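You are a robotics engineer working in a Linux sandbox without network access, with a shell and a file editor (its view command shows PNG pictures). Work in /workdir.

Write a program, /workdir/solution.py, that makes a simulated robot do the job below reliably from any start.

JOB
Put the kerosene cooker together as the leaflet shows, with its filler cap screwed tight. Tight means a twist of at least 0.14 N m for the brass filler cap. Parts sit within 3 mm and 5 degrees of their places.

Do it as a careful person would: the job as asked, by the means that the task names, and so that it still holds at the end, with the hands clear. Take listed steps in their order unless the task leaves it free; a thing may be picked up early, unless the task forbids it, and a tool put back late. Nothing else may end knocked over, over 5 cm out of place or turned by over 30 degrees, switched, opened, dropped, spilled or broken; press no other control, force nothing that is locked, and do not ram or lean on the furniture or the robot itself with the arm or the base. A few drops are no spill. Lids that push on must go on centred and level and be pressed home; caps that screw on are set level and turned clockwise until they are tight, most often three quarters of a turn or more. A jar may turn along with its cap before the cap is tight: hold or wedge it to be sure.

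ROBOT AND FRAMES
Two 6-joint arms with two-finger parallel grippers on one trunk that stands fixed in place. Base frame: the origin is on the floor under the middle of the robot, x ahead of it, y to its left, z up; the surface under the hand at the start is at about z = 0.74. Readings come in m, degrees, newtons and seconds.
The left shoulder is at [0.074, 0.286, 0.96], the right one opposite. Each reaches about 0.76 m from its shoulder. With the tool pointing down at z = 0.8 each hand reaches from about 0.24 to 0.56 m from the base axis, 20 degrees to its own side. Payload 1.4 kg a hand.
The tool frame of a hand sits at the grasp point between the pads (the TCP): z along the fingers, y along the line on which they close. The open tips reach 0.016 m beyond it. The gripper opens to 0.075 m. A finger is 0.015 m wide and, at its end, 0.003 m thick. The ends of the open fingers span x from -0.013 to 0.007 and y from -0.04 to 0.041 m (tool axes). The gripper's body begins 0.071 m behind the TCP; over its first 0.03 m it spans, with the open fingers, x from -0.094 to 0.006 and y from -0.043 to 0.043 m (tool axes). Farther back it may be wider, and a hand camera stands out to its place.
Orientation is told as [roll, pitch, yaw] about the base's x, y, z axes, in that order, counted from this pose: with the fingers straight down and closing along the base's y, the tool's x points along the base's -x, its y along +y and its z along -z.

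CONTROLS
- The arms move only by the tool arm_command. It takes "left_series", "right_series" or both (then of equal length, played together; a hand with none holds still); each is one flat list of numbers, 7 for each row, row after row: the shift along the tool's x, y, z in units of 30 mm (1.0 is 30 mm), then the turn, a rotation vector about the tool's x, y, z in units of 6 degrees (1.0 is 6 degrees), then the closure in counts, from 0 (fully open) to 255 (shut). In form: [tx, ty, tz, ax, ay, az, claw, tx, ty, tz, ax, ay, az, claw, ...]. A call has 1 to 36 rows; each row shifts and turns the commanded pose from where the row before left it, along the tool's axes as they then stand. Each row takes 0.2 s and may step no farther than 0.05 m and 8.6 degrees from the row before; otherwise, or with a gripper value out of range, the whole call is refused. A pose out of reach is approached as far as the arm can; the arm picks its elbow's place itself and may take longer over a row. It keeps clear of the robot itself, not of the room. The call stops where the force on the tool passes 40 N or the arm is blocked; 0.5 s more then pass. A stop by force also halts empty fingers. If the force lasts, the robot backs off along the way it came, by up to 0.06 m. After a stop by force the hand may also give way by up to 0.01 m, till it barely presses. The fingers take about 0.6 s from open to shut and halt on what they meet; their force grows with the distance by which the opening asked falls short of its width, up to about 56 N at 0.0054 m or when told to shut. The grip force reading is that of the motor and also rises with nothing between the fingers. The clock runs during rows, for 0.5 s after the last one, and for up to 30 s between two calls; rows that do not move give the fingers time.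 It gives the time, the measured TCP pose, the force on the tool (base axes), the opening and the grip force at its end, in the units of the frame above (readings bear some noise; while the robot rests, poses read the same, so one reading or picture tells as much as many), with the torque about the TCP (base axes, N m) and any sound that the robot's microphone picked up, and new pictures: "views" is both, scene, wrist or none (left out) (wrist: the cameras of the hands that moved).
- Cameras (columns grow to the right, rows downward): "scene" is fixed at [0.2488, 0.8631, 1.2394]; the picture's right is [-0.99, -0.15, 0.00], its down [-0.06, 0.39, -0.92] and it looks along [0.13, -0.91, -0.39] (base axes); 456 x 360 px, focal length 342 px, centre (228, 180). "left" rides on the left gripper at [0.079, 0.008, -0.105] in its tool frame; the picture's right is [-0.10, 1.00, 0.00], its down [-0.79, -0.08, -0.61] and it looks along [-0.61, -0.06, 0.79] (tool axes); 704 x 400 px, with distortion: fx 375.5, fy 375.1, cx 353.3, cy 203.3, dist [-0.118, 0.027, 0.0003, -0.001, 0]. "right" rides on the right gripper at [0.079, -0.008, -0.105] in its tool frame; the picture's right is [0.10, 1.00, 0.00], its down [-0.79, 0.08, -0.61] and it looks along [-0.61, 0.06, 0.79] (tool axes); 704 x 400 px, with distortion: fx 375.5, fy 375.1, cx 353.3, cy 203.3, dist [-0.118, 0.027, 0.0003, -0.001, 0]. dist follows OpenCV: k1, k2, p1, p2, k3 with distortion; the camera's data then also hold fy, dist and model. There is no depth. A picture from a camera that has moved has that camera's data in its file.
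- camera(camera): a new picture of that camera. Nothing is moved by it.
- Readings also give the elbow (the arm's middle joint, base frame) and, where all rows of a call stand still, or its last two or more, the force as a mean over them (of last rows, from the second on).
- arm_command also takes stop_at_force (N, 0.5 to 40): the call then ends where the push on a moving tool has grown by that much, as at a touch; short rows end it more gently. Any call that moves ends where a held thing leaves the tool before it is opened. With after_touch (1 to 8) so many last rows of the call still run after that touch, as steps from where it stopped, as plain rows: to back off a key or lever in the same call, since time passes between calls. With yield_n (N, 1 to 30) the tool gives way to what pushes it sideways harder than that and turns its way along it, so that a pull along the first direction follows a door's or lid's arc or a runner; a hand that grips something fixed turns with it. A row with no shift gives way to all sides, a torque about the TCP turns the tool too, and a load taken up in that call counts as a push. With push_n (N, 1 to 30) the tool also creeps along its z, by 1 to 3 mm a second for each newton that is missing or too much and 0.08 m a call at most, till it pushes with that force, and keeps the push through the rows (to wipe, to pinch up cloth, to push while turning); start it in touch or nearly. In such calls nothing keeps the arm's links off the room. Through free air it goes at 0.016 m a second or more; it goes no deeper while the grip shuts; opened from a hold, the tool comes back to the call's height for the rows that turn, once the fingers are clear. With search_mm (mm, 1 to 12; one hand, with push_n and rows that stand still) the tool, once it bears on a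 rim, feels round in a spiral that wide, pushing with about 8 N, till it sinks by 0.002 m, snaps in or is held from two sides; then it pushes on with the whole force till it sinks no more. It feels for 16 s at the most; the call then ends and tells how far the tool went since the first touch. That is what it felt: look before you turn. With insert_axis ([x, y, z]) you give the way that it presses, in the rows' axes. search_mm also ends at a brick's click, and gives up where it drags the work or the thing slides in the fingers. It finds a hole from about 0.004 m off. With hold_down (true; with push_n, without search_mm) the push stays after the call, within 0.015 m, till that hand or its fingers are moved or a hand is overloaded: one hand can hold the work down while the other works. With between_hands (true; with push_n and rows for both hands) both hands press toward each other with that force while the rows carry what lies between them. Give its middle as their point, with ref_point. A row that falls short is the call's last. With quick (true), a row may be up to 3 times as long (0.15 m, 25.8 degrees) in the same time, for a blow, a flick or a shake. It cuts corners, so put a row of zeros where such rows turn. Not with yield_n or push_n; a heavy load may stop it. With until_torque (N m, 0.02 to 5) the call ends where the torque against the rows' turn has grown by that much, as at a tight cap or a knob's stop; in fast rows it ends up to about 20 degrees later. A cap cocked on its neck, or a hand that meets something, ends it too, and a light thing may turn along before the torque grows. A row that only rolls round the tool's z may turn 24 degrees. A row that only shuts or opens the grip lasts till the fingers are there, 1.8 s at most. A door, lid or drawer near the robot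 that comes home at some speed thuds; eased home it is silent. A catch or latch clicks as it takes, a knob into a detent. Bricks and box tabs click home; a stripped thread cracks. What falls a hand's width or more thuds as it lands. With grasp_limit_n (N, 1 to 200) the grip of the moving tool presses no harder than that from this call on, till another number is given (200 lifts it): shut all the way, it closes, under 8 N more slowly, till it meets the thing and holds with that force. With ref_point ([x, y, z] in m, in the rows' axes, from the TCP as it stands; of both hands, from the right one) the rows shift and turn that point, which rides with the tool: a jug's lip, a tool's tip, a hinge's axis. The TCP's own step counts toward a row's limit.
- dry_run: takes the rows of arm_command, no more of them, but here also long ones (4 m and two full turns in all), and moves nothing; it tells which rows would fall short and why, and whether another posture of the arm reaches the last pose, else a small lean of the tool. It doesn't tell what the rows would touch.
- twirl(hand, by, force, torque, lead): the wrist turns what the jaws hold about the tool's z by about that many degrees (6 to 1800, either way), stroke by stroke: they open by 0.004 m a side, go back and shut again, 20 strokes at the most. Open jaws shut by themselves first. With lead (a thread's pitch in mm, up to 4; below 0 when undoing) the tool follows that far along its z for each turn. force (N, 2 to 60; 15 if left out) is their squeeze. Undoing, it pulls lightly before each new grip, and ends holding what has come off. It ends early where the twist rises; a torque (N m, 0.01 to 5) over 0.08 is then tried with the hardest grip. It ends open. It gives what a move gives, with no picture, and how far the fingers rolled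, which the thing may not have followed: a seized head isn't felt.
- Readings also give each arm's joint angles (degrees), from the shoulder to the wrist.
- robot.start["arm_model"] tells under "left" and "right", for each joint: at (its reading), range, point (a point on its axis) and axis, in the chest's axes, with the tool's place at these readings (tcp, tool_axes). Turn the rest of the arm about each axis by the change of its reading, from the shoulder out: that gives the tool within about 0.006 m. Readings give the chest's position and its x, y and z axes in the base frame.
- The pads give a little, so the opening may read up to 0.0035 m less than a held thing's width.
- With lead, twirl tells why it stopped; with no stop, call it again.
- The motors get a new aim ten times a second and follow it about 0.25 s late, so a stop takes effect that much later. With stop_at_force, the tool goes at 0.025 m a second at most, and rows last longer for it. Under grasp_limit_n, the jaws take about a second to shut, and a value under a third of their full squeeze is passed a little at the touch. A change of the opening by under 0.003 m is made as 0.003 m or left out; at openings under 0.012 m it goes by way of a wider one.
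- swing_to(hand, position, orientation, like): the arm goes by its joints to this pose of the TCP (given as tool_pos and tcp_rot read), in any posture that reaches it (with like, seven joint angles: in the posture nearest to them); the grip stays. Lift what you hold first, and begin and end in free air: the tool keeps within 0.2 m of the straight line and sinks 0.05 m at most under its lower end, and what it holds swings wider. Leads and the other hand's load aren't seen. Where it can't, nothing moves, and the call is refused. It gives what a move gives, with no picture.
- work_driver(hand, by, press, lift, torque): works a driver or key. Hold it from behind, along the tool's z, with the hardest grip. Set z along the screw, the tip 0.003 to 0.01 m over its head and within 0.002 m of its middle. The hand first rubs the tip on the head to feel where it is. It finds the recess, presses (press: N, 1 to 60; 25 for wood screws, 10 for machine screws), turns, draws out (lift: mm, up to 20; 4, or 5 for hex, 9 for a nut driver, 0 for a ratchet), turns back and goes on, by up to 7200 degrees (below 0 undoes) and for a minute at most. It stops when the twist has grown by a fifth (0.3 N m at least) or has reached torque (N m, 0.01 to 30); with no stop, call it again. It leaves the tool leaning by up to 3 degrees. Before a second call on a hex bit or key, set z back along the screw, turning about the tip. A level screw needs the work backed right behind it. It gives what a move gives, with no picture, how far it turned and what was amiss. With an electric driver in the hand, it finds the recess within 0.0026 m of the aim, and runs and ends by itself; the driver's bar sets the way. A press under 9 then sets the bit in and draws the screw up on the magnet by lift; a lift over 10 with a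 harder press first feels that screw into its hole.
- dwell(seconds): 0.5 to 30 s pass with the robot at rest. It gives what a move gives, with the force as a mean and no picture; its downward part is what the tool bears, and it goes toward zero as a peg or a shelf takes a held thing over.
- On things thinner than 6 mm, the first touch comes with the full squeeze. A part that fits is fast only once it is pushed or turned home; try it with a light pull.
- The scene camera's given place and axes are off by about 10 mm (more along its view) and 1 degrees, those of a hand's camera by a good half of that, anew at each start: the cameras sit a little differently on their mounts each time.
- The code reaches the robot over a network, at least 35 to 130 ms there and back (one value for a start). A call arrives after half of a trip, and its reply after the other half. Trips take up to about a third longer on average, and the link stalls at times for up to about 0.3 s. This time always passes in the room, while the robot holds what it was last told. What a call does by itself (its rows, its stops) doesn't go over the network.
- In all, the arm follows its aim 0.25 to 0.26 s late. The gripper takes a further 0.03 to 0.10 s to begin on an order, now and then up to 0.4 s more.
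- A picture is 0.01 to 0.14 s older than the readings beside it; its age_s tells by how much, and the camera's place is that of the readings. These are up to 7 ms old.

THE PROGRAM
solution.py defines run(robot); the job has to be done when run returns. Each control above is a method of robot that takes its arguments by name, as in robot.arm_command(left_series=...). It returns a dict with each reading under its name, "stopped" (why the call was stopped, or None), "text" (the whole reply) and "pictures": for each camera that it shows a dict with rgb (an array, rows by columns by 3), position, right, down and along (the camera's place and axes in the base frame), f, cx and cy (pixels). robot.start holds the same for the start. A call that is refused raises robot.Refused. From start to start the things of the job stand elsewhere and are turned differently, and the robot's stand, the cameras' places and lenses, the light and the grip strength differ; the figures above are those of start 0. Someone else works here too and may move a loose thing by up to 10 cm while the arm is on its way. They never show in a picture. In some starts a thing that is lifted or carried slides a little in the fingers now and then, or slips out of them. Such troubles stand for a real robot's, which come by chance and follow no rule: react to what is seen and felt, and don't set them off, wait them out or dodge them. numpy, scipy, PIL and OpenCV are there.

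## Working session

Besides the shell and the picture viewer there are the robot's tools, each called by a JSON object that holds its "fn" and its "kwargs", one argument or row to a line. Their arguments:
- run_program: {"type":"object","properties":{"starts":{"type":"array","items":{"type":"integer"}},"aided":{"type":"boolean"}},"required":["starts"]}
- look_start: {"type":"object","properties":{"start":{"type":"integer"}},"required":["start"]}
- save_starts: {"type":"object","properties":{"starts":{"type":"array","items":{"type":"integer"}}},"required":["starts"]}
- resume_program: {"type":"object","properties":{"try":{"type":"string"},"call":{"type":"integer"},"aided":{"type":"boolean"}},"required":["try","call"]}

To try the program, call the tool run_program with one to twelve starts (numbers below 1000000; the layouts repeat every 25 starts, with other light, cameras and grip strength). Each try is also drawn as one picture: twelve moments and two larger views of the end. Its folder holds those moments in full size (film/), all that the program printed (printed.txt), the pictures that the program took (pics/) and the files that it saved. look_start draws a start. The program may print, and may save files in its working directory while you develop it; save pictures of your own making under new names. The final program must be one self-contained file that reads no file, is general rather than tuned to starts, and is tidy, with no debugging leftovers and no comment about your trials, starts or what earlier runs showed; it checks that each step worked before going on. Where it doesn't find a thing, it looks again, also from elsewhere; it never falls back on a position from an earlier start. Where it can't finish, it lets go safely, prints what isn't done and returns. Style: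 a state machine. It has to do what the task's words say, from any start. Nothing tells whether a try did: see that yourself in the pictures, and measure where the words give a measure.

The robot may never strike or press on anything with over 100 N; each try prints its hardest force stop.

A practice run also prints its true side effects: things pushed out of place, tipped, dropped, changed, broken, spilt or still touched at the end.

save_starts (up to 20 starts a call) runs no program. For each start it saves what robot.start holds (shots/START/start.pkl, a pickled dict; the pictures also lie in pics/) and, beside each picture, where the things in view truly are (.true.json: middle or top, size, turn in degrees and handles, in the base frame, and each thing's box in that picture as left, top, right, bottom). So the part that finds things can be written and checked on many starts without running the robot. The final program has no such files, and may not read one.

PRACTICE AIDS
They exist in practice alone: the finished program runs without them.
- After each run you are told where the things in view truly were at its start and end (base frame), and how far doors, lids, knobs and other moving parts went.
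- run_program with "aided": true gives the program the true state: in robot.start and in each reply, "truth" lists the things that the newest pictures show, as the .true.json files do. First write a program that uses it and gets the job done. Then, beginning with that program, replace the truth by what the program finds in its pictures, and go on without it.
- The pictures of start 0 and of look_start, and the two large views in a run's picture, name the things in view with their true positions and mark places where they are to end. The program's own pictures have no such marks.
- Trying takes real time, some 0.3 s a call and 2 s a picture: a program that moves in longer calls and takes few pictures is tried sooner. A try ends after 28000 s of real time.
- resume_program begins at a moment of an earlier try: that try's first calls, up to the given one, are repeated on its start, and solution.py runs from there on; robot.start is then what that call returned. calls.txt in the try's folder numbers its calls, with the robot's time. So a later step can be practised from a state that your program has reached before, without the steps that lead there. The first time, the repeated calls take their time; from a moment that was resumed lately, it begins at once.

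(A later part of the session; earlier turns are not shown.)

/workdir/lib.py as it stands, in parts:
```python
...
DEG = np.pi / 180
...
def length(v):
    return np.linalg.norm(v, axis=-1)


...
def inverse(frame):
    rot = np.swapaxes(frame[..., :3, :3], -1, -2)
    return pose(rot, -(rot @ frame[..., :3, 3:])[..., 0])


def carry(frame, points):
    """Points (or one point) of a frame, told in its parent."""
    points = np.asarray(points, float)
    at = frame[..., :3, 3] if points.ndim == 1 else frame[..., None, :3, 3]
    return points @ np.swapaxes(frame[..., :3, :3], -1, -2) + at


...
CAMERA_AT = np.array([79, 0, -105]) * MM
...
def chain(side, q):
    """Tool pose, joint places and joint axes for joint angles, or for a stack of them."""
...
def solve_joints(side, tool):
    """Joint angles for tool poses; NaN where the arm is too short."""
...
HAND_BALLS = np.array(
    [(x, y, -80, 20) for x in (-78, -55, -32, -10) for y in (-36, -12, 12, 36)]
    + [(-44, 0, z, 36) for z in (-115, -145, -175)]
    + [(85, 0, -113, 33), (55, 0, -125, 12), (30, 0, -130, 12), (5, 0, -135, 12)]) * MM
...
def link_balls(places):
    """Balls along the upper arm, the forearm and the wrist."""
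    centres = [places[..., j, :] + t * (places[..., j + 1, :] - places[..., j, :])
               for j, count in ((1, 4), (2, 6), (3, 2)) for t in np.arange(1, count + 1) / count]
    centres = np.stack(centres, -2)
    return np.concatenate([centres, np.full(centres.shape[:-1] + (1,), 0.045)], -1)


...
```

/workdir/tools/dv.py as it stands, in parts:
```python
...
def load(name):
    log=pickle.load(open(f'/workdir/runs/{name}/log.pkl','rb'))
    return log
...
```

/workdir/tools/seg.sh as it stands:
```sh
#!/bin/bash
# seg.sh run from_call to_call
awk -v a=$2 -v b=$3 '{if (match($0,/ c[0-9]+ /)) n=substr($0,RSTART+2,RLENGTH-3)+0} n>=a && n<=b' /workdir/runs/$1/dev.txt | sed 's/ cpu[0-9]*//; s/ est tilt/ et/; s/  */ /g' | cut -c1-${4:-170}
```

```bash
cd /workdir && export OMP_NUM_THREADS=1 && cat > tools/h2.py <<'E'
import sys,re,collections;sys.path.insert(0,'/workdir/tools')
from dv import *
Q,out=pickle.load(open('/workdir/runs/022_start1/dry.pkl','rb'))
why=collections.Counter();ok=[];bad=[];other=[]
for path,d in out:
    m=re.search(r'\(row (\d+): ([^;]*); short by ([\d.]+) m and ([\d.]+)',d['text'])
    if not m: why[d['text'][:80]]+=1;ok+=list(path[1:]);continue
    k=int(m[1]);why[m[2]]+=1;ok+=list(path[1:k])
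    (bad if 'other arm' in m[2] else other).append((path[k],float(m[3]),float(m[4]),m[2]))
print(why)
def balls(side,q,width=0):
    T,P,_=chain(side,q)
    fingers = np.array([(0, 0, 0, 0.02), (-0.02, 0, -0.04, 0.045)]) + (0, 0, 0, width / 2)
    hand=np.vstack([HAND_BALLS,fingers]);return np.vstack([link_balls(P),np.c_[carry(T,hand[:,:3]),hand[:,3]]])
B=balls('right',Q['right'],.044)
def gap(q):
    A=balls('left',q);g=length(A[:,None,:3]-B[:,:3])-A[:,None,3]-B[:,3];i,j=np.unravel_index(g.argmin(),g.shape);return g.min()*1e3,i,j
G=sorted([gap(q) for q in ok]);print('ok smallest',[(round(g),int(i),int(j)) for g,i,j in G[:25]])
print('bad largest',[(round(g),int(i),int(j),round(s*1e3)) for (g,i,j),s in sorted([(gap(b[0]),b[1]) for b in bad],reverse=True)[:40]])
for q,s,a,t in other[:30]: T=chain('left',q)[0];print(t,s,a,q/DEG,'cam',carry(T,CAMERA_AT)*1e3,'tcp',T[:3,3]*1e3)
E
python3 tools/h2.py
```

```text
Counter({'every row is in reach': 249, 'the arm would meet the other arm': 148, "the arm would meet the robot's body": 3})
ok smallest [(-31, 36, 15), (-30, 36, 14), (-26, 36, 15), (-23, 35, 12), (-23, 31, 11), (-23, 16, 15), (-20, 36, 15), (-20, 31, 8), (-18, 36, 15), (-17, 35, 15), (-16, 36, 7), (-14, 36, 8), (-13, 35, 15), (-13, 36, 15), (-12, 36, 9), (-11, 31, 8), (-10, 36, 15), (-9, 31, 7), (-9, 36, 9), (-9, 36, 9), (-9, 36, 12), (-8, 15, 11), (-7, 31, 9), (-7, 11, 9), (-7, 11, 9)]
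bad largest [(47, 31, 3, 100), (46, 10, 15, 16), (42, 9, 11, 17), (41, 31, 4, 31), (32, 36, 12, 11), (31, 16, 10, 5), (30, 11, 11, 8), (29, 35, 4, 39), (28, 9, 10, 8), (24, 9, 9, 12), (24, 12, 11, 19), (22, 9, 10, 10), (22, 9, 8, 22), (22, 10, 12, 12), (21, 12, 10, 44), (20, 36, 9, 4), (20, 31, 10, 26), (20, 12, 5, 16), (19, 12, 11, 18), (18, 31, 10, 32), (17, 36, 5, 21), (16, 12, 11, 35), (16, 31, 4, 79), (16, 35, 6, 8), (15, 12, 15, 15), (11, 11, 9, 42), (11, 15, 11, 43), (9, 24, 14, 15), (8, 23, 6, 48), (8, 36, 12, 4), (8, 9, 9, 16), (7, 24, 12, 18), (6, 36, 7, 35), (6, 24, 8, 40), (5, 27, 15, 58), (5, 9, 8, 16), (5, 20, 15, 25), (4, 14, 11, 28), (3, 24, 11, 44), (2, 9, 10, 35)]
the arm would meet the robot's body 0.043 4.0 [-65.02  12.27 139.22 -18.35  77.1  -36.45] cam [129.29  14.95 856.53] tcp [238.67 -55.99 840.09]
the arm would meet the robot's body 0.023 12.0 [-73.06  36.87 119.02  80.37  43.58  68.82] cam [260.    67.19 990.64] tcp [258.34 159.42 897.06]
the arm would meet the robot's body 0.005 16.0 [-39.88  50.24 126.96  77.37  61.4   67.7 ] cam [305.37 263.43 912.53] tcp [208.49 326.25 849.8 ]
```

```bash
cd /workdir && export OMP_NUM_THREADS=1 && cat > tools/h3.py <<'E'
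import sys;sys.path.insert(0,'/workdir/tools')
from dv import *
q0=np.array([33.4,-8,106.8,65.8,92.6,8.5])*DEG;goal=np.array([-66.7,16.1,100,74,53.4,-97.4])*DEG
P=chain('left',np.linspace(q0,goal,34))[0]
for k in(29,30,31,32,33): print(k,solve_joints('left',P[k]@inverse(P[33])@P[0])/DEG,np.linspace(q0,goal,34)[k]/DEG)
A=chain('left',np.array([-59.1,14.1,100.3,73.7,57.4,-89.6])*DEG)[0];print('actual',solve_joints('left',A@inverse(P[33])@P[0])/DEG)
print('seen [34.3  1.3 96.9 70.6 89.1  8.2]')
E
python3 tools/h3.py; tail -6 runs/022_start1/calls.txt; tools/seg.sh 021_start2 640 905 150 | grep -v "^ p.* l w0.0.*LEG[3-9]. off 0\.[0-9] 1[5-9]" | sed 's/ yaw [-0-9.]*//; s/ q\[.*//; s/\( [a-z][0-9-]*\)\{2,\} LEG/ LEG/' | head -130
```

```text
29 [34.92  7.71 89.46 73.31 87.89  8.71] [-54.57  13.18 100.82  73.01  58.15 -84.56]
30 [34.36  3.69 94.   71.29 88.83  8.48] [-57.6   13.91 100.62  73.25  56.96 -87.77]
31 [33.91 -0.28 98.39 69.37 89.92  8.36] [-60.63  14.64 100.41  73.5   55.78 -90.98]
32 [ 33.58  -4.17 102.65  67.54  91.17   8.36] [-63.67  15.37 100.21  73.75  54.59 -94.19]
33 [ 33.4  -8.  106.8  65.8  92.6   8.5] [-66.7  16.1 100.   74.   53.4 -97.4]
actual [34.59  1.79 97.04 70.39 89.51  8.51]
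seen [34.3  1.3 96.9 70.6 89.1  8.2]
553 402.4 s dry_run
554 402.4 s dry_run
555 409.2 s arm_command
556 410.1 s arm_command
557 410.8 s arm_command
558 418.0 s arm_command
 p182 c640 r w11.9 LEG48 off 1.3 20.8 0.1 | true [ 54.2 55. 152. ] tilt 0 err [ 0.1 -0.8 -0.7] et 0.1
 p183 c641 l w0.0 LEG41 off 1.2 21.3 0.3 | true [ 54.2 55. 152. ] tilt 0 err [ 0.3 -0.9 -0.2] et 0.3
 p184 c647 l w0.0 LEG27 l22 l17 s30 off 1.6 21.2 0.4 | true [ 53.2 55.1 152. ] tilt 0 err [ 1. -1.1 -0.3] et 0.4
 p185 c650 l w0.0 LEG28 l17 l21 s36 off 1.5 21.4 0.4 | true [ 53.2 55.1 152. ] tilt 0 err [ 1.1 -1. -0.1] et
 p186 c654 l w0.0 LEG41 s45 off 5.5 19.6 1.4 | true [ 53.2 55.1 152. ] tilt 0 err [-2.5 0.2 -1.9] et 1.4
align [leg] c654 t1532 right
 p187 c658 r w11.9 LEG36 off 3.0 18.3 1.3 | true [ 58.3 55.4 150. ] tilt 1 err [-3.1 1.3 -1.2] et 1.3
 p188 c659 l w0.0 LEG19 s47 off 3.0 18.3 1.3 | true [ 58.3 55.4 150. ] tilt 2 err [-3.1 1.3 -1.2] et 1.3
 p189 c662 r w11.9 LEG40 off 0.2 19.0 0.3 | true [ 57. 53.6 150. ] tilt 1 err [-1.8 1.2 -0.5] et 0.3
 p190 c663 l w0.0 LEG10 s46 off 0.2 19.0 0.3 | true [ 57. 53.6 150. ] tilt 1 err [-1.8 1.2 -0.5] et 0.3
 p191 c667 l w0.0 LEG37 b30 j51 off 2.0 19.4 0.3 | true [ 57. 53.6 151. ] tilt 1 err [-0.5 0.4 -1.1] et 0.3
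 p192 c671 l w0.0 LEG15 s32 off 1.7 19.5 0.3 | true [ 57. 53.6 151. ] tilt 1 err [-0.7 0.7 -1. ] et 0.3
 p193 c675 l w0.0 LEG41 s40 off 0.9 19.2 0.4 | true [ 57. 53.6 151. ] tilt 1 err [-1.5 1.3 -1.3] et 0.4
 p194 c679 r w11.9 LEG45 off 1.1 20.5 0.5 | true [ 56.2 54.7 152. ] tilt 1 err [-1.6 0.6 -1. ] et 0.5
 p195 c680 l w0.0 LEG42 s38 off 1.8 20.3 0.5 | true [ 56.2 54.7 152. ] tilt 1 err [-2.2 1. -1.2] et 0.5
 p196 c684 r w11.9 LEG39 off 4.1 20.9 0.8 | true [ 56.4 56.7 152. ] tilt 1 err [-2.1 1.4 -0.6] et 0.8
 p197 c685 l w0.0 LEG42 s40 off 3.9 20.7 0.9 | true [ 56.4 56.7 152. ] tilt 1 err [-1.9 1.1 -0.8] et 0.9
 p198 c688 l w0.0 LEG20 s31 off 3.6 20.5 0.9 | true [ 56.4 56.7 152. ] tilt 1 err [-1.6 0.9 -1. ] et 0.9
 p199 c691 l w0.0 LEG41 l22 l21 s30 off 7.8 16.9 3.0 | true [ 56.4 56.7 152. ] tilt 1 err [ -8.6 -10.6 -4.7]
 p200 c695 r w11.9 LEG33 off 11.5 6.1 3.7 | true [ 62.9 66.9 150. ] tilt 3 err [ 8.1 -8.2 -13.5] et 3.7
 p201 c696 l w0.0 LEG35 l22 l28 s24 off 12.8 6.6 3.8 | true [ 62.9 66.9 150. ] tilt 3 err [ 9.7 -9.7 -13.1] 
 p202 c700 r w11.9 LEG32 off 2.3 16.3 1.4 | true [ 44.7 66.4 158. ] tilt 2 err [ 9. -8.4 -11.3] et 1.4
 p203 c701 l w0.0 LEG35 l21 l26 s21 off 1.5 16.8 0.8 | true [ 44.7 66.4 158. ] tilt 2 err [ 10.7 -10. -10.7]
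lower [leg] c701 t1644 right
 p204 c705 r w11.9 LEG17 off 10.2 -9.2 1.6 | true [ 41.3 56.8 132. ] tilt 2 err [ 11.2 -9.5 -10.7] et 1.6
 p205 c706 l w0.0 LEG48 off 8.9 -9.1 0.6 | true [ 41.3 56.8 132. ] tilt 2 err [ 11.2 -9.4 -10.7] et 
 p206 c709 r w11.9 LEG17 off 10.5 -10.9 0.7 | true [ 41.2 55.8 130. ] tilt 2 err [ 10.4 -9.6 -10.4] et 0.7
 p207 c710 l w0.0 t27 b61 c40 b42 i38 o39 j36 l26 l17 s30 off 10.4 -10.9 0.7 | true [ 41.2 55.8 130. ] tilt 2 err [ 10.4 -9.6 -10.4] et 0.7
 TROUBLE the leg does not go home
recover [leg] c710 t1662 right
carry_over [leg] c711 t1668 right
 p208 c715 r w11.9 LEG35 off 3.9 50.9 1.3 | true [ 47.9 68. 192. ] tilt 0 err [ 4.9 -7.9 -10.6] et 1.3
 p209 c719 l w0.0 LEG19 off 0.7 20.8 0.4 | true [ 48.2 62.9 162. ] tilt 0 err [ 6.4 -8. -10.7] et 0.4
 p210 c724 l w0.0 LEG21 off 0.7 21.1 0.4 | true [ 48.2 62.9 162. ] tilt 0 err [ 6.4 -8. -10.4] et 0.4
 p211 c727 l w0.0 LEG38 off 1.7 21.2 0.1 | true [ 48.2 62.9 162. ] tilt 1 err [ 6.9 -9.3 -10.3] et 0.1
align [leg] c727 t1704 right
 p212 c731 r w11.9 LEG36 off 2.1 22.9 1.1 | true [ 50.6 65.6 162. ] tilt 1 err [ 4.6 -7.8 -8.6] et 1.1
 p213 c732 l w0.0 LEG29 s29 off 2.1 22.9 1.1 | true [ 50.6 65.6 162. ] tilt 1 err [ 4.6 -7.8 -8.6] et 1.1
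 p214 c736 r w11.9 LEG43 off 0.9 18.8 1.1 | true [ 50.2 62.6 157. ] tilt 2 err [ 4.8 -6.7 -7.7] et 1.1
 p215 c737 l w0.0 LEG42 off 1.6 19.9 1.0 | true [ 50.2 62.6 157. ] tilt 2 err [ 6.7 -9.4 -6.6] et 1.0
 p216 c741 r w11.9 LEG38 off 1.7 18.4 0.6 | true [ 48.5 64.9 154. ] tilt 1 err [ 4.8 -8.2 -5.1] et 0.6
 p217 c742 l w0.0 LEG31 s27 off 1.8 18.0 0.4 | true [ 48.5 64.9 154. ] tilt 1 err [ 5.4 -9.3 -5.5] et 0.4
 p218 c746 r w11.9 LEG36 off 1.1 22.6 0.5 | true [ 49.5 64.7 158. ] tilt 1 err [ 4.7 -8. -4.9] et 0.5
 p219 c747 l w0.0 LEG38 s26 off 0.9 22.1 0.2 | true [ 49.5 64.7 158. ] tilt 1 err [ 5.2 -9. -5.4] et 0.2
lower [leg] c747 t1753 right
 p220 c751 r w11.9 LEG34 off 2.6 -4.4 0.5 | true [ 48.6 65.9 131. ] tilt 1 err [ 5.2 -8.1 -4.9] et 0.5
 p221 c752 l w0.0 LEG52 s24 off 2.0 -4.1 0.5 | true [ 48.6 65.9 131. ] tilt 1 err [ 6. -9.3 -4.6] et 0.5
 p222 c755 r w11.9 LEG39 off 3.7 -0.5 0.9 | true [ 47.8 67. 131. ] tilt 1 err [ 4.7 -7.9 -1. ] et 0.9
 p223 c756 l w0.0 LEG37 s26 off 3.2 -0.1 0.6 | true [ 47.8 67. 131. ] tilt 1 err [ 6. -9.9 -0.6] et 0.6
 p224 c758 r w11.9 LEG44 off 1.6 20.2 1.5 | true [ 50.5 64.6 151. ] tilt 1 err [ 3.8 -6.5 -0.4] et 1.5
 p225 c759 l w0.0 LEG38 off 1.2 20.7 0.3 | true [ 50.5 64.6 151. ] tilt 1 err [ 5.3 -8.8 0.2] et 0.3
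align [leg] c759 t1778 right
 p226 c763 r w11.9 LEG42 off 1.2 16.6 0.7 | true [ 48.4 63.9 147. ] tilt 1 err [ 5.2 -7.8 0.1] et 0.7
 p227 c764 l w0.0 LEG30 s26 off 1.2 16.6 0.7 | true [ 48.4 63.9 147. ] tilt 1 err [ 5.2 -7.8 0.1] et 0.7
 p228 c768 r w11.9 LEG45 off 1.8 19.0 0.6 | true [ 48.4 63.9 149. ] tilt 1 err [ 4.8 -7.6 0.5] et 0.6
 p229 c769 l w0.0 LEG32 s26 off 1.9 19.2 0.7 | true [ 48.4 63.9 149. ] tilt 1 err [ 5.6 -9.1 0.6] et 0.7
 p230 c772 r w11.9 LEG40 off 1.0 17.3 0.6 | true [ 49.5 64.7 147. ] tilt 1 err [ 5.1 -7.9 0.8] et 0.6
 p231 c773 l w0.0 LEG30 s27 off 1.0 17.3 0.6 | true [ 49.5 64.7 147. ] tilt 1 err [ 5.1 -7.9 0.8] et 0.6
 p232 c775 r w11.9 LEG40 off 0.8 18.3 0.9 | true [ 49.2 62.8 148. ] tilt 1 err [ 5.4 -7.5 0.8] et 0.9
 p233 c776 l w0.0 LEG35 s26 off 1.4 18.4 0.2 | true [ 49.2 62.8 148. ] tilt 1 err [ 6.4 -9.2 0.9] et 0.2
lower [leg] c776 t1816 right
 p234 c780 r w11.9 LEG40 off 0.9 0.6 0.5 | true [ 48.4 63.9 131. ] tilt 1 err [ 5.4 -8.2 0.1] et 0.5
 p235 c781 l w0.0 LEG49 s24 off 0.8 1.1 0.8 | true [ 48.4 63.9 131. ] tilt 1 err [ 6.3 -9.5 0.6] et 0.8
release [leg] c781 t1828 right
check [leg] c784 t1836 right
 p236 c785 r w28.1 LEG11 off 1.1 0.9 0.8 | true [ -0.4 126.3 6. ] tilt 90 err [ 55.1 -72.6 125.4] et 0.8
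 p237 c786 l w0.0 LEG31 off 8.7 0.1 0.7 | true [ -0.4 126.3 6. ] tilt 90 err [ 55.2 -80.6 124.6] et 0.7
 TROUBLE the leg sits askew
recover [leg] c786 t1836 right
approach [leg] c786 t1836 right
 p238 c791 r w28.1 s43 LEG31 | true [364.1 11.4 75. ] tilt 0 err [ 0.7 -3.1 0.6] et 0.3
 p239 c794 r w28.1 b73 LEG35 s45 l4 | true [364.1 11.4 75. ] tilt 0 err [ 0.4 -3.3 0.5] et 0.3
pick [leg] c796 t1869 right
 p240 c797 r w28.1 b66 LEG31 s46 l8 | true [364.1 11.4 75. ] tilt 0 err [ 0.3 -3.2 0.5] et 0.3
 p241 c801 r w11.5 LEG36 | true [364. 10.4 105. ] tilt 0 err [ 0.6 -3.1 -0.8] et 0.4
carry_over [leg] c801 t1877 right
 p242 c804 r w11.5 LEG55 off 1.9 47.4 0.1 | true [ 56.3 55.7 178. ] tilt 1 err [ 0.7 -1. -0.1] et 0.1
 p243 c810 l w0.0 LEG57 off 8.8 24.7 0.3 | true [ 53.5 57.1 154. ] tilt 1 err [ 3.5 -10.7 1.2] et 
align [leg] c810 t1902 right
 p244 c814 r w11.5 LEG44 l14 off 1.4 15.7 1.2 | true [ 51.3 63.5 145. ] tilt 0 err [ 3.5 -8.2 1.2] et 1.2
 p245 c815 l w0.0 LEG46 s30 off 1.5 16.0 0.2 | true [ 51.5 64.5 145. ] tilt 0 err [ 3.7 -10.6 1.5] e
 p246 c819 r w11.5 LEG48 l13 off 2.7 19.4 0.5 | true [ 50.8 66.6 149. ] tilt 1 err [ 2.9 -8.5 0.9] et 0.5
 p247 c820 l w0.0 LEG38 s28 off 2.2 20.2 0.4 | true [ 50.8 66.6 149. ] tilt 1 err [ 3.5 -9.9 1.7] et
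 p248 c824 r w11.9 LEG44 l15 off 1.4 17.8 0.7 | true [ 50.5 64.6 147. ] tilt 1 err [ 4. -9.6 1.3] et 0.7
 p249 c825 l w0.0 LEG41 s30 off 1.5 17.7 0.5 | true [ 50.5 64.6 147. ] tilt 1 err [ 3.8 -9.7 1.2] et
 p250 c829 r w11.9 LEG43 l15 off 0.7 17.2 0.8 | true [ 51.5 64.5 147. ] tilt 1 err [ 3.3 -9. 0.7] et 0.8
 p251 c830 l w0.0 LEG37 s29 off 0.9 17.1 0.2 | true [ 51.5 64.5 147. ] tilt 1 err [ 3.2 -9.8 0.6] et
lower [leg] c830 t1951 right
 p252 c834 r w11.9 LEG47 l14 off 2.6 0.8 0.6 | true [ 50.6 65.6 131. ] tilt 1 err [ 2.3 -8.9 0.3] et 0.6
 p253 c835 l w0.0 LEG54 s28 off 2.3 1.2 0.3 | true [ 50.6 65.6 131. ] tilt 1 err [ 2.7 -9.8 0.7] et 0.3
 p254 c838 r w11.9 LEG46 l11 off 4.2 1.2 0.5 | true [ 49.8 66.7 131. ] tilt 1 err [ 2.6 -9.2 0.7] et 0.5
 p255 c839 l w0.0 LEG56 s26 off 4.0 1.3 0.6 | true [ 49.8 66.7 131. ] tilt 1 err [ 2.8 -9.7 0.8] et 0.6
 p256 c841 r w11.9 LEG49 off 1.6 19.4 2.3 | true [ 51.8 66.4 150. ] tilt 1 err [ 1.9 -7.1 -0.2] et 2.3
 p257 c842 l w0.0 LEG42 off 1.5 20.4 0.1 | true [ 51.8 66.4 150. ] tilt 1 err [ 3. -9.8 0.9] et 
align [leg] c842 t1975 right
 p258 c846 r w11.9 LEG42 l12 off 0.8 19.3 0.4 | true [ 51.6 65.5 149. ] tilt 1 err [ 2.9 -9.4 0.8] et 0.4
 p259 c847 l w0.0 LEG40 s28 off 0.7 19.9 0.3 | true [ 51.6 65.5 149. ] tilt 1 err [ 3.3 -9.9 1.4] et
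lower [leg] c847 t1988 right
 p260 c851 r w11.9 LEG41 l17 off 3.3 2.1 0.3 | true [ 49.8 66.7 132. ] tilt 1 err [ 3.2 -9.7 0.6] et 0.3
 p261 c852 l w0.0 LEG59 s27 off 3.1 2.2 0.6 | true [ 49.8 66.7 132. ] tilt 1 err [ 3.3 -10.4 0.7] et 0.6
 p262 c855 r w11.9 LEG43 l18 off 4.0 0.8 0.5 | true [ 49.8 66.7 130. ] tilt 1 err [ 2.6 -9.7 1.3] et 0.5
 p263 c856 l w0.0 LEG55 s27 off 4.3 0.9 1.0 | true [ 49.8 66.7 130. ] tilt 1 err [ 2.7 -10.1 1.4] et 1.0
 p264 c858 r w11.9 LEG48 off 1.1 19.0 2.3 | true [ 51.5 64.5 149. ] tilt 1 err [ 2.3 -7.4 0.5] et 2.3
 p265 c859 l w0.0 LEG43 off 0.5 20.2 0.1 | true [ 51.5 64.5 149. ] tilt 1 err [ 3.3 -9.7 1.7] et 
 p266 c862 l w0.0 LEG25 s29 l4 off 1.0 20.2 0.0 | true [ 51.5 64.5 150. ] tilt 1 err [ 3.2 -10.1 0.7] et 0.0
 p267 c865 l w0.0 LEG49 s25 off 1.7 21.8 0.9 | true [ 50.6 65.6 150. ] tilt 1 err [ 4.7 -12.9 2.3] et 0.
align [leg] c865 t2028 right
 p268 c867 r w11.9 LEG42 off 2.8 18.9 0.7 | true [ 48.9 67.9 146. ] tilt 1 err [ 4.3 -12.3 3.4] et 0.7
 p269 c868 l w0.0 LEG21 s27 off 2.8 18.9 0.7 | true [ 48.9 67.9 146. ] tilt 1 err [ 4.3 -12.3 3.4] et 0.
 p270 c872 r w11.9 LEG42 l14 off 2.0 21.8 0.1 | true [ 52. 68.4 150. ] tilt 0 err [ 3.7 -11.3 2.3] et 0.1
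 p271 c873 l w0.0 LEG39 s27 off 1.4 22.1 0.3 | true [ 52. 68.4 150. ] tilt 0 err [ 4.1 -12. 2.6] et 0.3
 p272 c877 r w11.9 LEG42 l15 off 0.7 16.4 0.7 | true [ 50.9 67.6 145. ] tilt 0 err [ 3.6 -11.5 1.9] et 0.7
 p273 c878 l w0.0 LEG23 s27 off 0.7 16.4 0.7 | true [ 50.9 67.6 145. ] tilt 0 err [ 3.6 -11.5 1.9] et 0.
 p274 c881 r w11.9 LEG46 l14 off 1.1 18.3 0.6 | true [ 51.9 67.4 148. ] tilt 1 err [ 2.8 -10.5 0.8] et 0.6
 p275 c882 l w0.0 LEG36 s27 off 0.7 18.6 0.2 | true [ 51.9 67.4 148. ] tilt 1 err [ 3. -11.9 1.1] et 0.2
lower [leg] c882 t2067 right
 p276 c886 r w11.9 LEG45 l13 off 1.6 -1.0 0.4 | true [ 49.9 67.7 129. ] tilt 1 err [ 3.8 -11.2 0.5] et 0.4
 p277 c887 l w0.0 LEG66 s27 off 1.5 -0.8 0.2 | true [ 49.9 67.7 129. ] tilt 1 err [ 4. -12.4 0.7] et 0.2
release [leg] c887 t2079 right
check [leg] c890 t2088 right
 p278 c891 r w27.7 LEG40 off 2.3 1.4 2.3 | true [ 50.2 69.7 128. ] tilt 0 err [ 2.6 -10.7 3.9] et 2.3
 p279 c892 l w0.0 LEG45 off 2.0 3.1 1.1 | true [ 50.2 69.7 128. ] tilt 0 err [ 3.3 -12.3 5.6] et 1.1
 TROUBLE the leg sits askew
recover [leg] c892 t2088 right
seek [leg] c892 t2088 right
 p280 c896 l w0.0 t30 b54 c40 b51 i31 o37 j38 s23 l9 leg lost: [([0.296, -0.301, 0.827], 0), ([0.569, 0.075, 0.758], 90), ([0.436, -0.302, 0.827], 0),
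 p281 c900 r w0.0 t47 b69 c59 b58 j54 s42 l83 leg lost: [([0.296, -0.301, 0.827], 0), ([0.569, 0.075, 0.758], 90), ([0.436, -0.302, 0.827], 0), ([0.52
 p282 c904 l w0.0 t30 b61 b37 j61 l-3 s26 leg lost: [([0.296, -0.301, 0.827], 0), ([0.569, 0.075, 0.758], 90), ([0.436, -0.302, 0.827], 0), ([0.52, 0.
```

```bash
cd /workdir && export OMP_NUM_THREADS=1; grep -n "^approach \[leg\]\|^carry_over \[leg\]" runs/021_start2/dev.txt | cut -c1-110; tools/seg.sh 021_start2 560 701 150 | sed 's/ yaw [-0-9.]*//; s/ tilt / t/' | cut -c1-140; cat tools/r6.py
```

```text
196:approach [leg] c510 t1201 cpu150 left q[-26.7  25.7  76.6  50.6  90.9  11.1]
204:carry_over [leg] c532 t1255 cpu158 right q[  0.5 -18.4 139.3  18.7  91.4   0.9]
284:carry_over [leg] c711 t1668 cpu228 right q[ 34.8  38.9  59.7  44.3  78.8 -14.6]
323:approach [leg] c786 t1836 cpu254 right q[36.1 35.  61.1 41.3 88.8 -1.6]
329:carry_over [leg] c801 t1877 cpu258 right q[ -0.   12.2 110.3  16.5  90.7   1.1]
383:approach [leg] c907 t2139 cpu313 right q[-33.6  -8.2 107.3  66.1  88.5  -8.3]
389:carry_over [leg] c923 t2187 cpu318 left q[-31.6  41.   55.5  50.7  90.6   5.1]
404:approach [leg] c955 t2259 cpu330 left q[-33.1  38.9  54.3  53.6  90.1   4.7]
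410:carry_over [leg] c969 t2296 cpu334 left q[ -5.9  60.5  76.7   8.6 124.  -67.2]
427:approach [leg] c1006 t2389 cpu347 left q[-17.4   3.4 127.3 -19.1 105.9   8.3]
433:carry_over [leg] c1020 t2427 cpu350 right q[  2.2 -20.4 135.1  42.   96.7  17.5]
447:approach [leg] c1043 t2478 cpu362 right q[43.2 27.  67.4 60.6 92.2  5.7]
453:carry_over [leg] c1059 t2519 cpu364 right q[  0.3   4.6 116.6  27.   91.    1.3]
 p148 c561 r w11.9 t49 b74 b47 i24 o21 j50 LEG32 off 2.3 -1.0 0.1 | true [ 55.2 54.9 131. ] t0 err [-1.9 1.5 -1.5] et 0.1
 p149 c562 l w0.0 t42 b73 c48 b48 i53 o41 j49 LEG60 s38 off 2.4 -1.0 0.3 | true [ 55.2 54.9 131. ] t0 err [-1.8 1.4 -1.5] et 0.3
 p150 c564 r w11.9 t67 b73 b78 i37 o36 j43 LEG40 off 1.0 18.4 0.3 | true [ 55.2 54.9 150. ] t0 err [-1. 0.3 -1.1] et 0.3
 p151 c565 l w0.0 t43 b73 c51 b47 i53 o39 j49 s37 LEG49 off 7.8 16.9 0.4 | true [ 55.2 54.9 150. ] t0 err [-6.6 5.1 -2.6] et 0.4
align [leg] c565 t1333 right q[ 33.9 34.7 68. 38. 79.3 -15.4]
 p152 c569 r w11.9 t52 b72 b60 i26 o32 j50 LEG39 off 2.7 19.8 1.8 | true [ 61.5 49.9 151. ] t0 err [-2.8 1.8 -0.7] et 1.8
 p153 c570 l w0.0 t43 b72 c51 b44 i50 o38 j46 s38 LEG30 off 2.7 19.8 1.8 | true [ 61.5 49.9 151. ] t0 err [-2.8 1.8 -0.7] et 1.8
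 p154 c572 r w11.9 t56 b71 b74 i42 o37 j47 LEG36 off 1.9 18.8 0.7 | true [ 58. 53.4 150. ] t2 err [-1.9 1.5 -0.7] et 0.7
 p155 c573 l w0.0 t44 b73 c51 b45 i47 o39 j47 s39 LEG42 off 3.7 18.4 1.7 | true [ 58. 53.4 150. ] t2 err [-1.5 1. -1.2] et 1.7
 p156 c575 r w11.9 t65 b73 b68 i33 o33 j47 LEG42 off 0.2 18.1 0.2 | true [ 56. 53.7 149. ] t0 err [-1.1 1. -0.4] et 0.2
 p157 c576 l w0.0 t44 b73 c50 b45 i49 o39 j45 LEG42 s38 off 0.4 17.8 0.5 | true [ 56. 53.7 150. ] t0 err [-1.5 1.2 -1.7] et 0.5
lower [leg] c576 t1356 right q[ 33.8 34.5 68.4 37.9 79.2 -15.4]
 p158 c580 r w11.9 t49 b73 b58 i28 o24 j49 LEG31 off 2.1 -0.9 0.4 | true [ 55.3 55.8 131. ] t1 err [-1.4 0.3 -1.4] et 0.4
 p159 c581 l w0.0 t44 b73 c52 b45 i50 o40 j50 LEG61 s38 off 2.6 -1.0 0.3 | true [ 55.3 55.8 131. ] t1 err [-1.9 0.7 -1.5] et 0.3
 p160 c584 r w11.9 t49 b71 b68 i24 o37 j48 LEG32 off 2.6 -0.6 0.5 | true [ 55.2 54.9 131. ] t1 err [-1.6 1.6 -1.1] et 0.5
 p161 c585 l w0.0 t44 b74 c51 b43 i51 o42 j49 LEG65 s37 off 2.7 -0.8 0.4 | true [ 55.2 54.9 131. ] t1 err [-1.8 1.7 -1.3] et 0.4
 p162 c587 r w11.9 t60 b71 b63 i37 o33 j48 LEG41 off 1.0 15.7 0.5 | true [ 57. 53.6 147. ] t0 err [-1.3 0.5 -0.8] et 0.5
 p163 c588 l w0.0 t44 b73 c49 b46 i47 o43 j44 s38 LEG45 off 0.9 15.3 0.3 | true [ 57. 53.6 147. ] t0 err [-2.3 1.2 -1.2] et 0.3
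 p164 c592 l w0.0 t32 b50 b50 j26 l12 LEG22 l18 l24 s33 off 1.2 15.1 0.4 | true [ 57. 53.6 147. ] t0 err [-1.8 0.9 -1.4] et 0.4
 p165 c595 l w0.0 t43 b59 b30 j48 LEG40 s33 off 4.0 18.6 1.5 | true [ 57. 53.6 147. ] t0 err [-7.1 -0.5 2.1] et 1.5
align [leg] c595 t1398 right q[ 33.5 34.2 69.6 37. 78.6 -15.3]
 p166 c599 r w11.9 t65 b69 b47 i29 o32 j48 LEG41 off 5.0 13.7 2.4 | true [ 63.4 55.7 145. ] t2 err [-0.2 -1.3 -0.9] et 2.4
 p167 c600 l w0.0 t42 b49 b29 j41 LEG32 s31 off 5.1 13.8 1.8 | true [ 62.4 55.9 145. ] t2 err [ 0.1 -0.6 -0.7] et 1.8
 p168 c604 r w11.9 t62 b72 b66 i37 o37 j46 LEG44 off 2.6 16.1 0.3 | true [ 56. 53.7 147. ] t1 err [ 0.1 -0.6 -0.4] et 0.3
 p169 c605 l w0.0 t44 b55 b27 j40 LEG33 s33 off 2.7 16.2 0.5 | true [ 56. 53.7 147. ] t1 err [-0. -0.5 -0.3] et 0.5
 p170 c609 r w11.9 t61 b70 b66 i39 o32 j46 LEG44 off 2.4 14.4 0.4 | true [ 55.2 54.9 145. ] t1 err [ 0.8 -1.4 -0.1] et 0.4
 p171 c610 l w0.0 t43 b56 b29 j38 LEG32 s34 off 2.1 14.3 0.6 | true [ 55.2 54.9 145. ] t1 err [ 0.4 -1. -0.2] et 0.6
 p172 c614 r w11.9 t70 b78 i40 o32 j45 LEG44 off 3.0 20.7 0.4 | true [ 53.6 58.1 152. ] t1 err [ 0. -0.9 -0.8] et 0.4
 p173 c615 l w0.0 t41 b47 b49 j40 LEG32 s34 off 4.1 21.1 0.6 | true [ 53.6 58.1 152. ] t1 err [-0.5 -0.2 -0.4] et 0.6
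 p174 c620 l w0.0 t35 b64 c35 b44 i36 o40 j36 LEG30 l17 l26 s31 off 3.1 20.2 0.4 | true [ 53.6 58.1 151. ] t1 err [ 0.3 -0.5 -0.3] et 0.
 p175 c624 l w0.0 t43 b37 j58 LEG37 off 3.2 20.2 0.4 | true [ 53.6 58.1 151. ] t0 err [ 0.7 -0.4 -0.3] et 0.4
 p176 c628 r w11.9 t59 b73 b56 i29 o41 j45 LEG44 off 0.8 14.6 0.7 | true [ 54.3 56. 145. ] t0 err [ 1.6 -0.6 0.1] et 0.7
 p177 c629 l w0.0 t35 b40 j58 LEG41 off 1.3 14.5 0.2 | true [ 54.3 56. 145. ] t0 err [0.7 0.3 0. ] et 0.2
lower [leg] c629 t1479 right q[ 33.7 35.1 68.3 37.3 79.2 -15.1]
 p178 c633 r w11.9 t63 b74 b53 i39 o37 j50 LEG44 off 7.8 14.0 1.8 | true [ 51.8 59.4 144. ] t2 err [-0.1 0. 0.4] et 1.8
 p179 c634 l w0.0 t42 b41 j55 LEG43 off 6.7 14.2 1.8 | true [ 51.8 59.4 144. ] t2 err [ 0.9 -0.7 0.7] et 1.8
 p180 c637 r w11.9 t71 b76 b49 i38 o32 j48 LEG48 off 10.2 14.6 2.2 | true [ 49.9 60.6 145. ] t2 err [-0.2 -0.6 0.1] et 2.2
 p181 c638 l w0.0 t44 b46 j54 LEG44 off 9.1 14.9 2.3 | true [ 49.9 60.6 145. ] t2 err [ 0.7 -1.3 0.4] et 2.3
 p182 c640 r w11.9 t74 b75 b80 i39 o36 j42 LEG48 off 1.3 20.8 0.1 | true [ 54.2 55. 152. ] t0 err [ 0.1 -0.8 -0.7] et 0.1
 p183 c641 l w0.0 t43 b45 j54 LEG41 off 1.2 21.3 0.3 | true [ 54.2 55. 152. ] t0 err [ 0.3 -0.9 -0.2] et 0.3
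 p184 c647 l w0.0 t27 b52 j37 LEG27 l22 l17 s30 off 1.6 21.2 0.4 | true [ 53.2 55.1 152. ] t0 err [ 1. -1.1 -0.3] et 0.4
 p185 c650 l w0.0 t35 b62 c33 b41 i39 o36 j34 l24 LEG28 l17 l21 s36 off 1.5 21.4 0.4 | true [ 53.2 55.1 152. ] t0 err [ 1.1 -1. -0.1] et
 p186 c654 l w0.0 t44 b74 c55 b54 i25 o28 j46 LEG41 s45 off 5.5 19.6 1.4 | true [ 53.2 55.1 152. ] t0 err [-2.5 0.2 -1.9] et 1.4
align [leg] c654 t1532 right q[ 34. 34.7 67.7 38. 79. -15.1]
 p187 c658 r w11.9 t61 b76 b65 i30 o35 j46 LEG36 off 3.0 18.3 1.3 | true [ 58.3 55.4 150. ] t1 err [-3.1 1.3 -1.2] et 1.3
 p188 c659 l w0.0 t43 b74 c58 b58 i23 o32 j44 LEG19 s47 off 3.0 18.3 1.3 | true [ 58.3 55.4 150. ] t2 err [-3.1 1.3 -1.2] et 1.3
 p189 c662 r w11.9 t61 b74 b69 i31 o38 j48 LEG40 off 0.2 19.0 0.3 | true [ 57. 53.6 150. ] t1 err [-1.8 1.2 -0.5] et 0.3
 p190 c663 l w0.0 t46 b74 c57 b57 i28 o31 j43 LEG10 s46 off 0.2 19.0 0.3 | true [ 57. 53.6 150. ] t1 err [-1.8 1.2 -0.5] et 0.3
 p191 c667 l w0.0 t17 b21 s26 LEG37 b30 j51 off 2.0 19.4 0.3 | true [ 57. 53.6 151. ] t1 err [-0.5 0.4 -1.1] et 0.3
 p192 c671 l w0.0 t30 b65 b37 i42 o37 j37 l38 LEG15 s32 off 1.7 19.5 0.3 | true [ 57. 53.6 151. ] t1 err [-0.7 0.7 -1. ] et 0.3
 p193 c675 l w0.0 t41 b76 c54 b55 o42 j45 LEG41 s40 off 0.9 19.2 0.4 | true [ 57. 53.6 151. ] t1 err [-1.5 1.3 -1.3] et 0.4
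 p194 c679 r w11.9 t67 b71 b47 i33 o36 j48 LEG45 off 1.1 20.5 0.5 | true [ 56.2 54.7 152. ] t1 err [-1.6 0.6 -1. ] et 0.5
 p195 c680 l w0.0 t44 b75 c55 b52 o44 j43 LEG42 s38 off 1.8 20.3 0.5 | true [ 56.2 54.7 152. ] t1 err [-2.2 1. -1.2] et 0.5
 p196 c684 r w11.9 t65 b72 b62 i32 o38 j48 LEG39 off 4.1 20.9 0.8 | true [ 56.4 56.7 152. ] t1 err [-2.1 1.4 -0.6] et 0.8
 p197 c685 l w0.0 t44 b75 c53 b52 o36 j49 LEG42 s40 off 3.9 20.7 0.9 | true [ 56.4 56.7 152. ] t1 err [-1.9 1.1 -0.8] et 0.9
 p198 c688 l w0.0 t38 b63 c41 b38 j42 LEG20 s31 off 3.6 20.5 0.9 | true [ 56.4 56.7 152. ] t1 err [-1.6 0.9 -1. ] et 0.9
 p199 c691 l w0.0 t29 b58 c36 b36 i39 o39 j36 l29 LEG41 l22 l21 s30 off 7.8 16.9 3.0 | true [ 56.4 56.7 152. ] t1 err [ -8.6 -10.6 -4.7]
 p200 c695 r w11.9 t78 b66 b43 i43 o34 j49 LEG33 off 11.5 6.1 3.7 | true [ 62.9 66.9 150. ] t3 err [ 8.1 -8.2 -13.5] et 3.7
 p201 c696 l w0.0 t31 b52 c36 b42 i42 o38 j35 l28 LEG35 l22 l28 s24 off 12.8 6.6 3.8 | true [ 62.9 66.9 150. ] t3 err [ 9.7 -9.7 -13.1] 
 p202 c700 r w11.9 t66 b83 i46 o41 j43 LEG32 off 2.3 16.3 1.4 | true [ 44.7 66.4 158. ] t2 err [ 9. -8.4 -11.3] et 1.4
 p203 c701 l w0.0 t30 b55 c38 b41 i38 o43 j36 l27 LEG35 l21 l26 s21 off 1.5 16.8 0.8 | true [ 44.7 66.4 158. ] t2 err [ 10.7 -10. -10.7]
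lower [leg] c701 t1644 right q[ 34.9 40.3 56.4 44.7 80.9 -15. ]
# r6.py run:k ... : small overlays
from dv import *
ims=[];logs={}
for a in sys.argv[1:]:
    r,k=a.split(':');k=int(k)
    if r not in logs: logs={r:load(r)}
    w,v,sc=rebuild(logs[r],k);ims.append(overlay(w,v,text=f'{r[-7:]} {k} '+' '.join('%s%.0f'%(t.kind[0],100*s) for t,s in sc.items())))
montage(ims,2,'/workdir/v/a.png')
```

```bash
cd /workdir/tools && export OMP_NUM_THREADS=1; python3 r6.py 021_start2:149 021_start2:151 021_start2:150 021_start2:165 021_start2:199 021_start2:200
```

```text
(no output)
```

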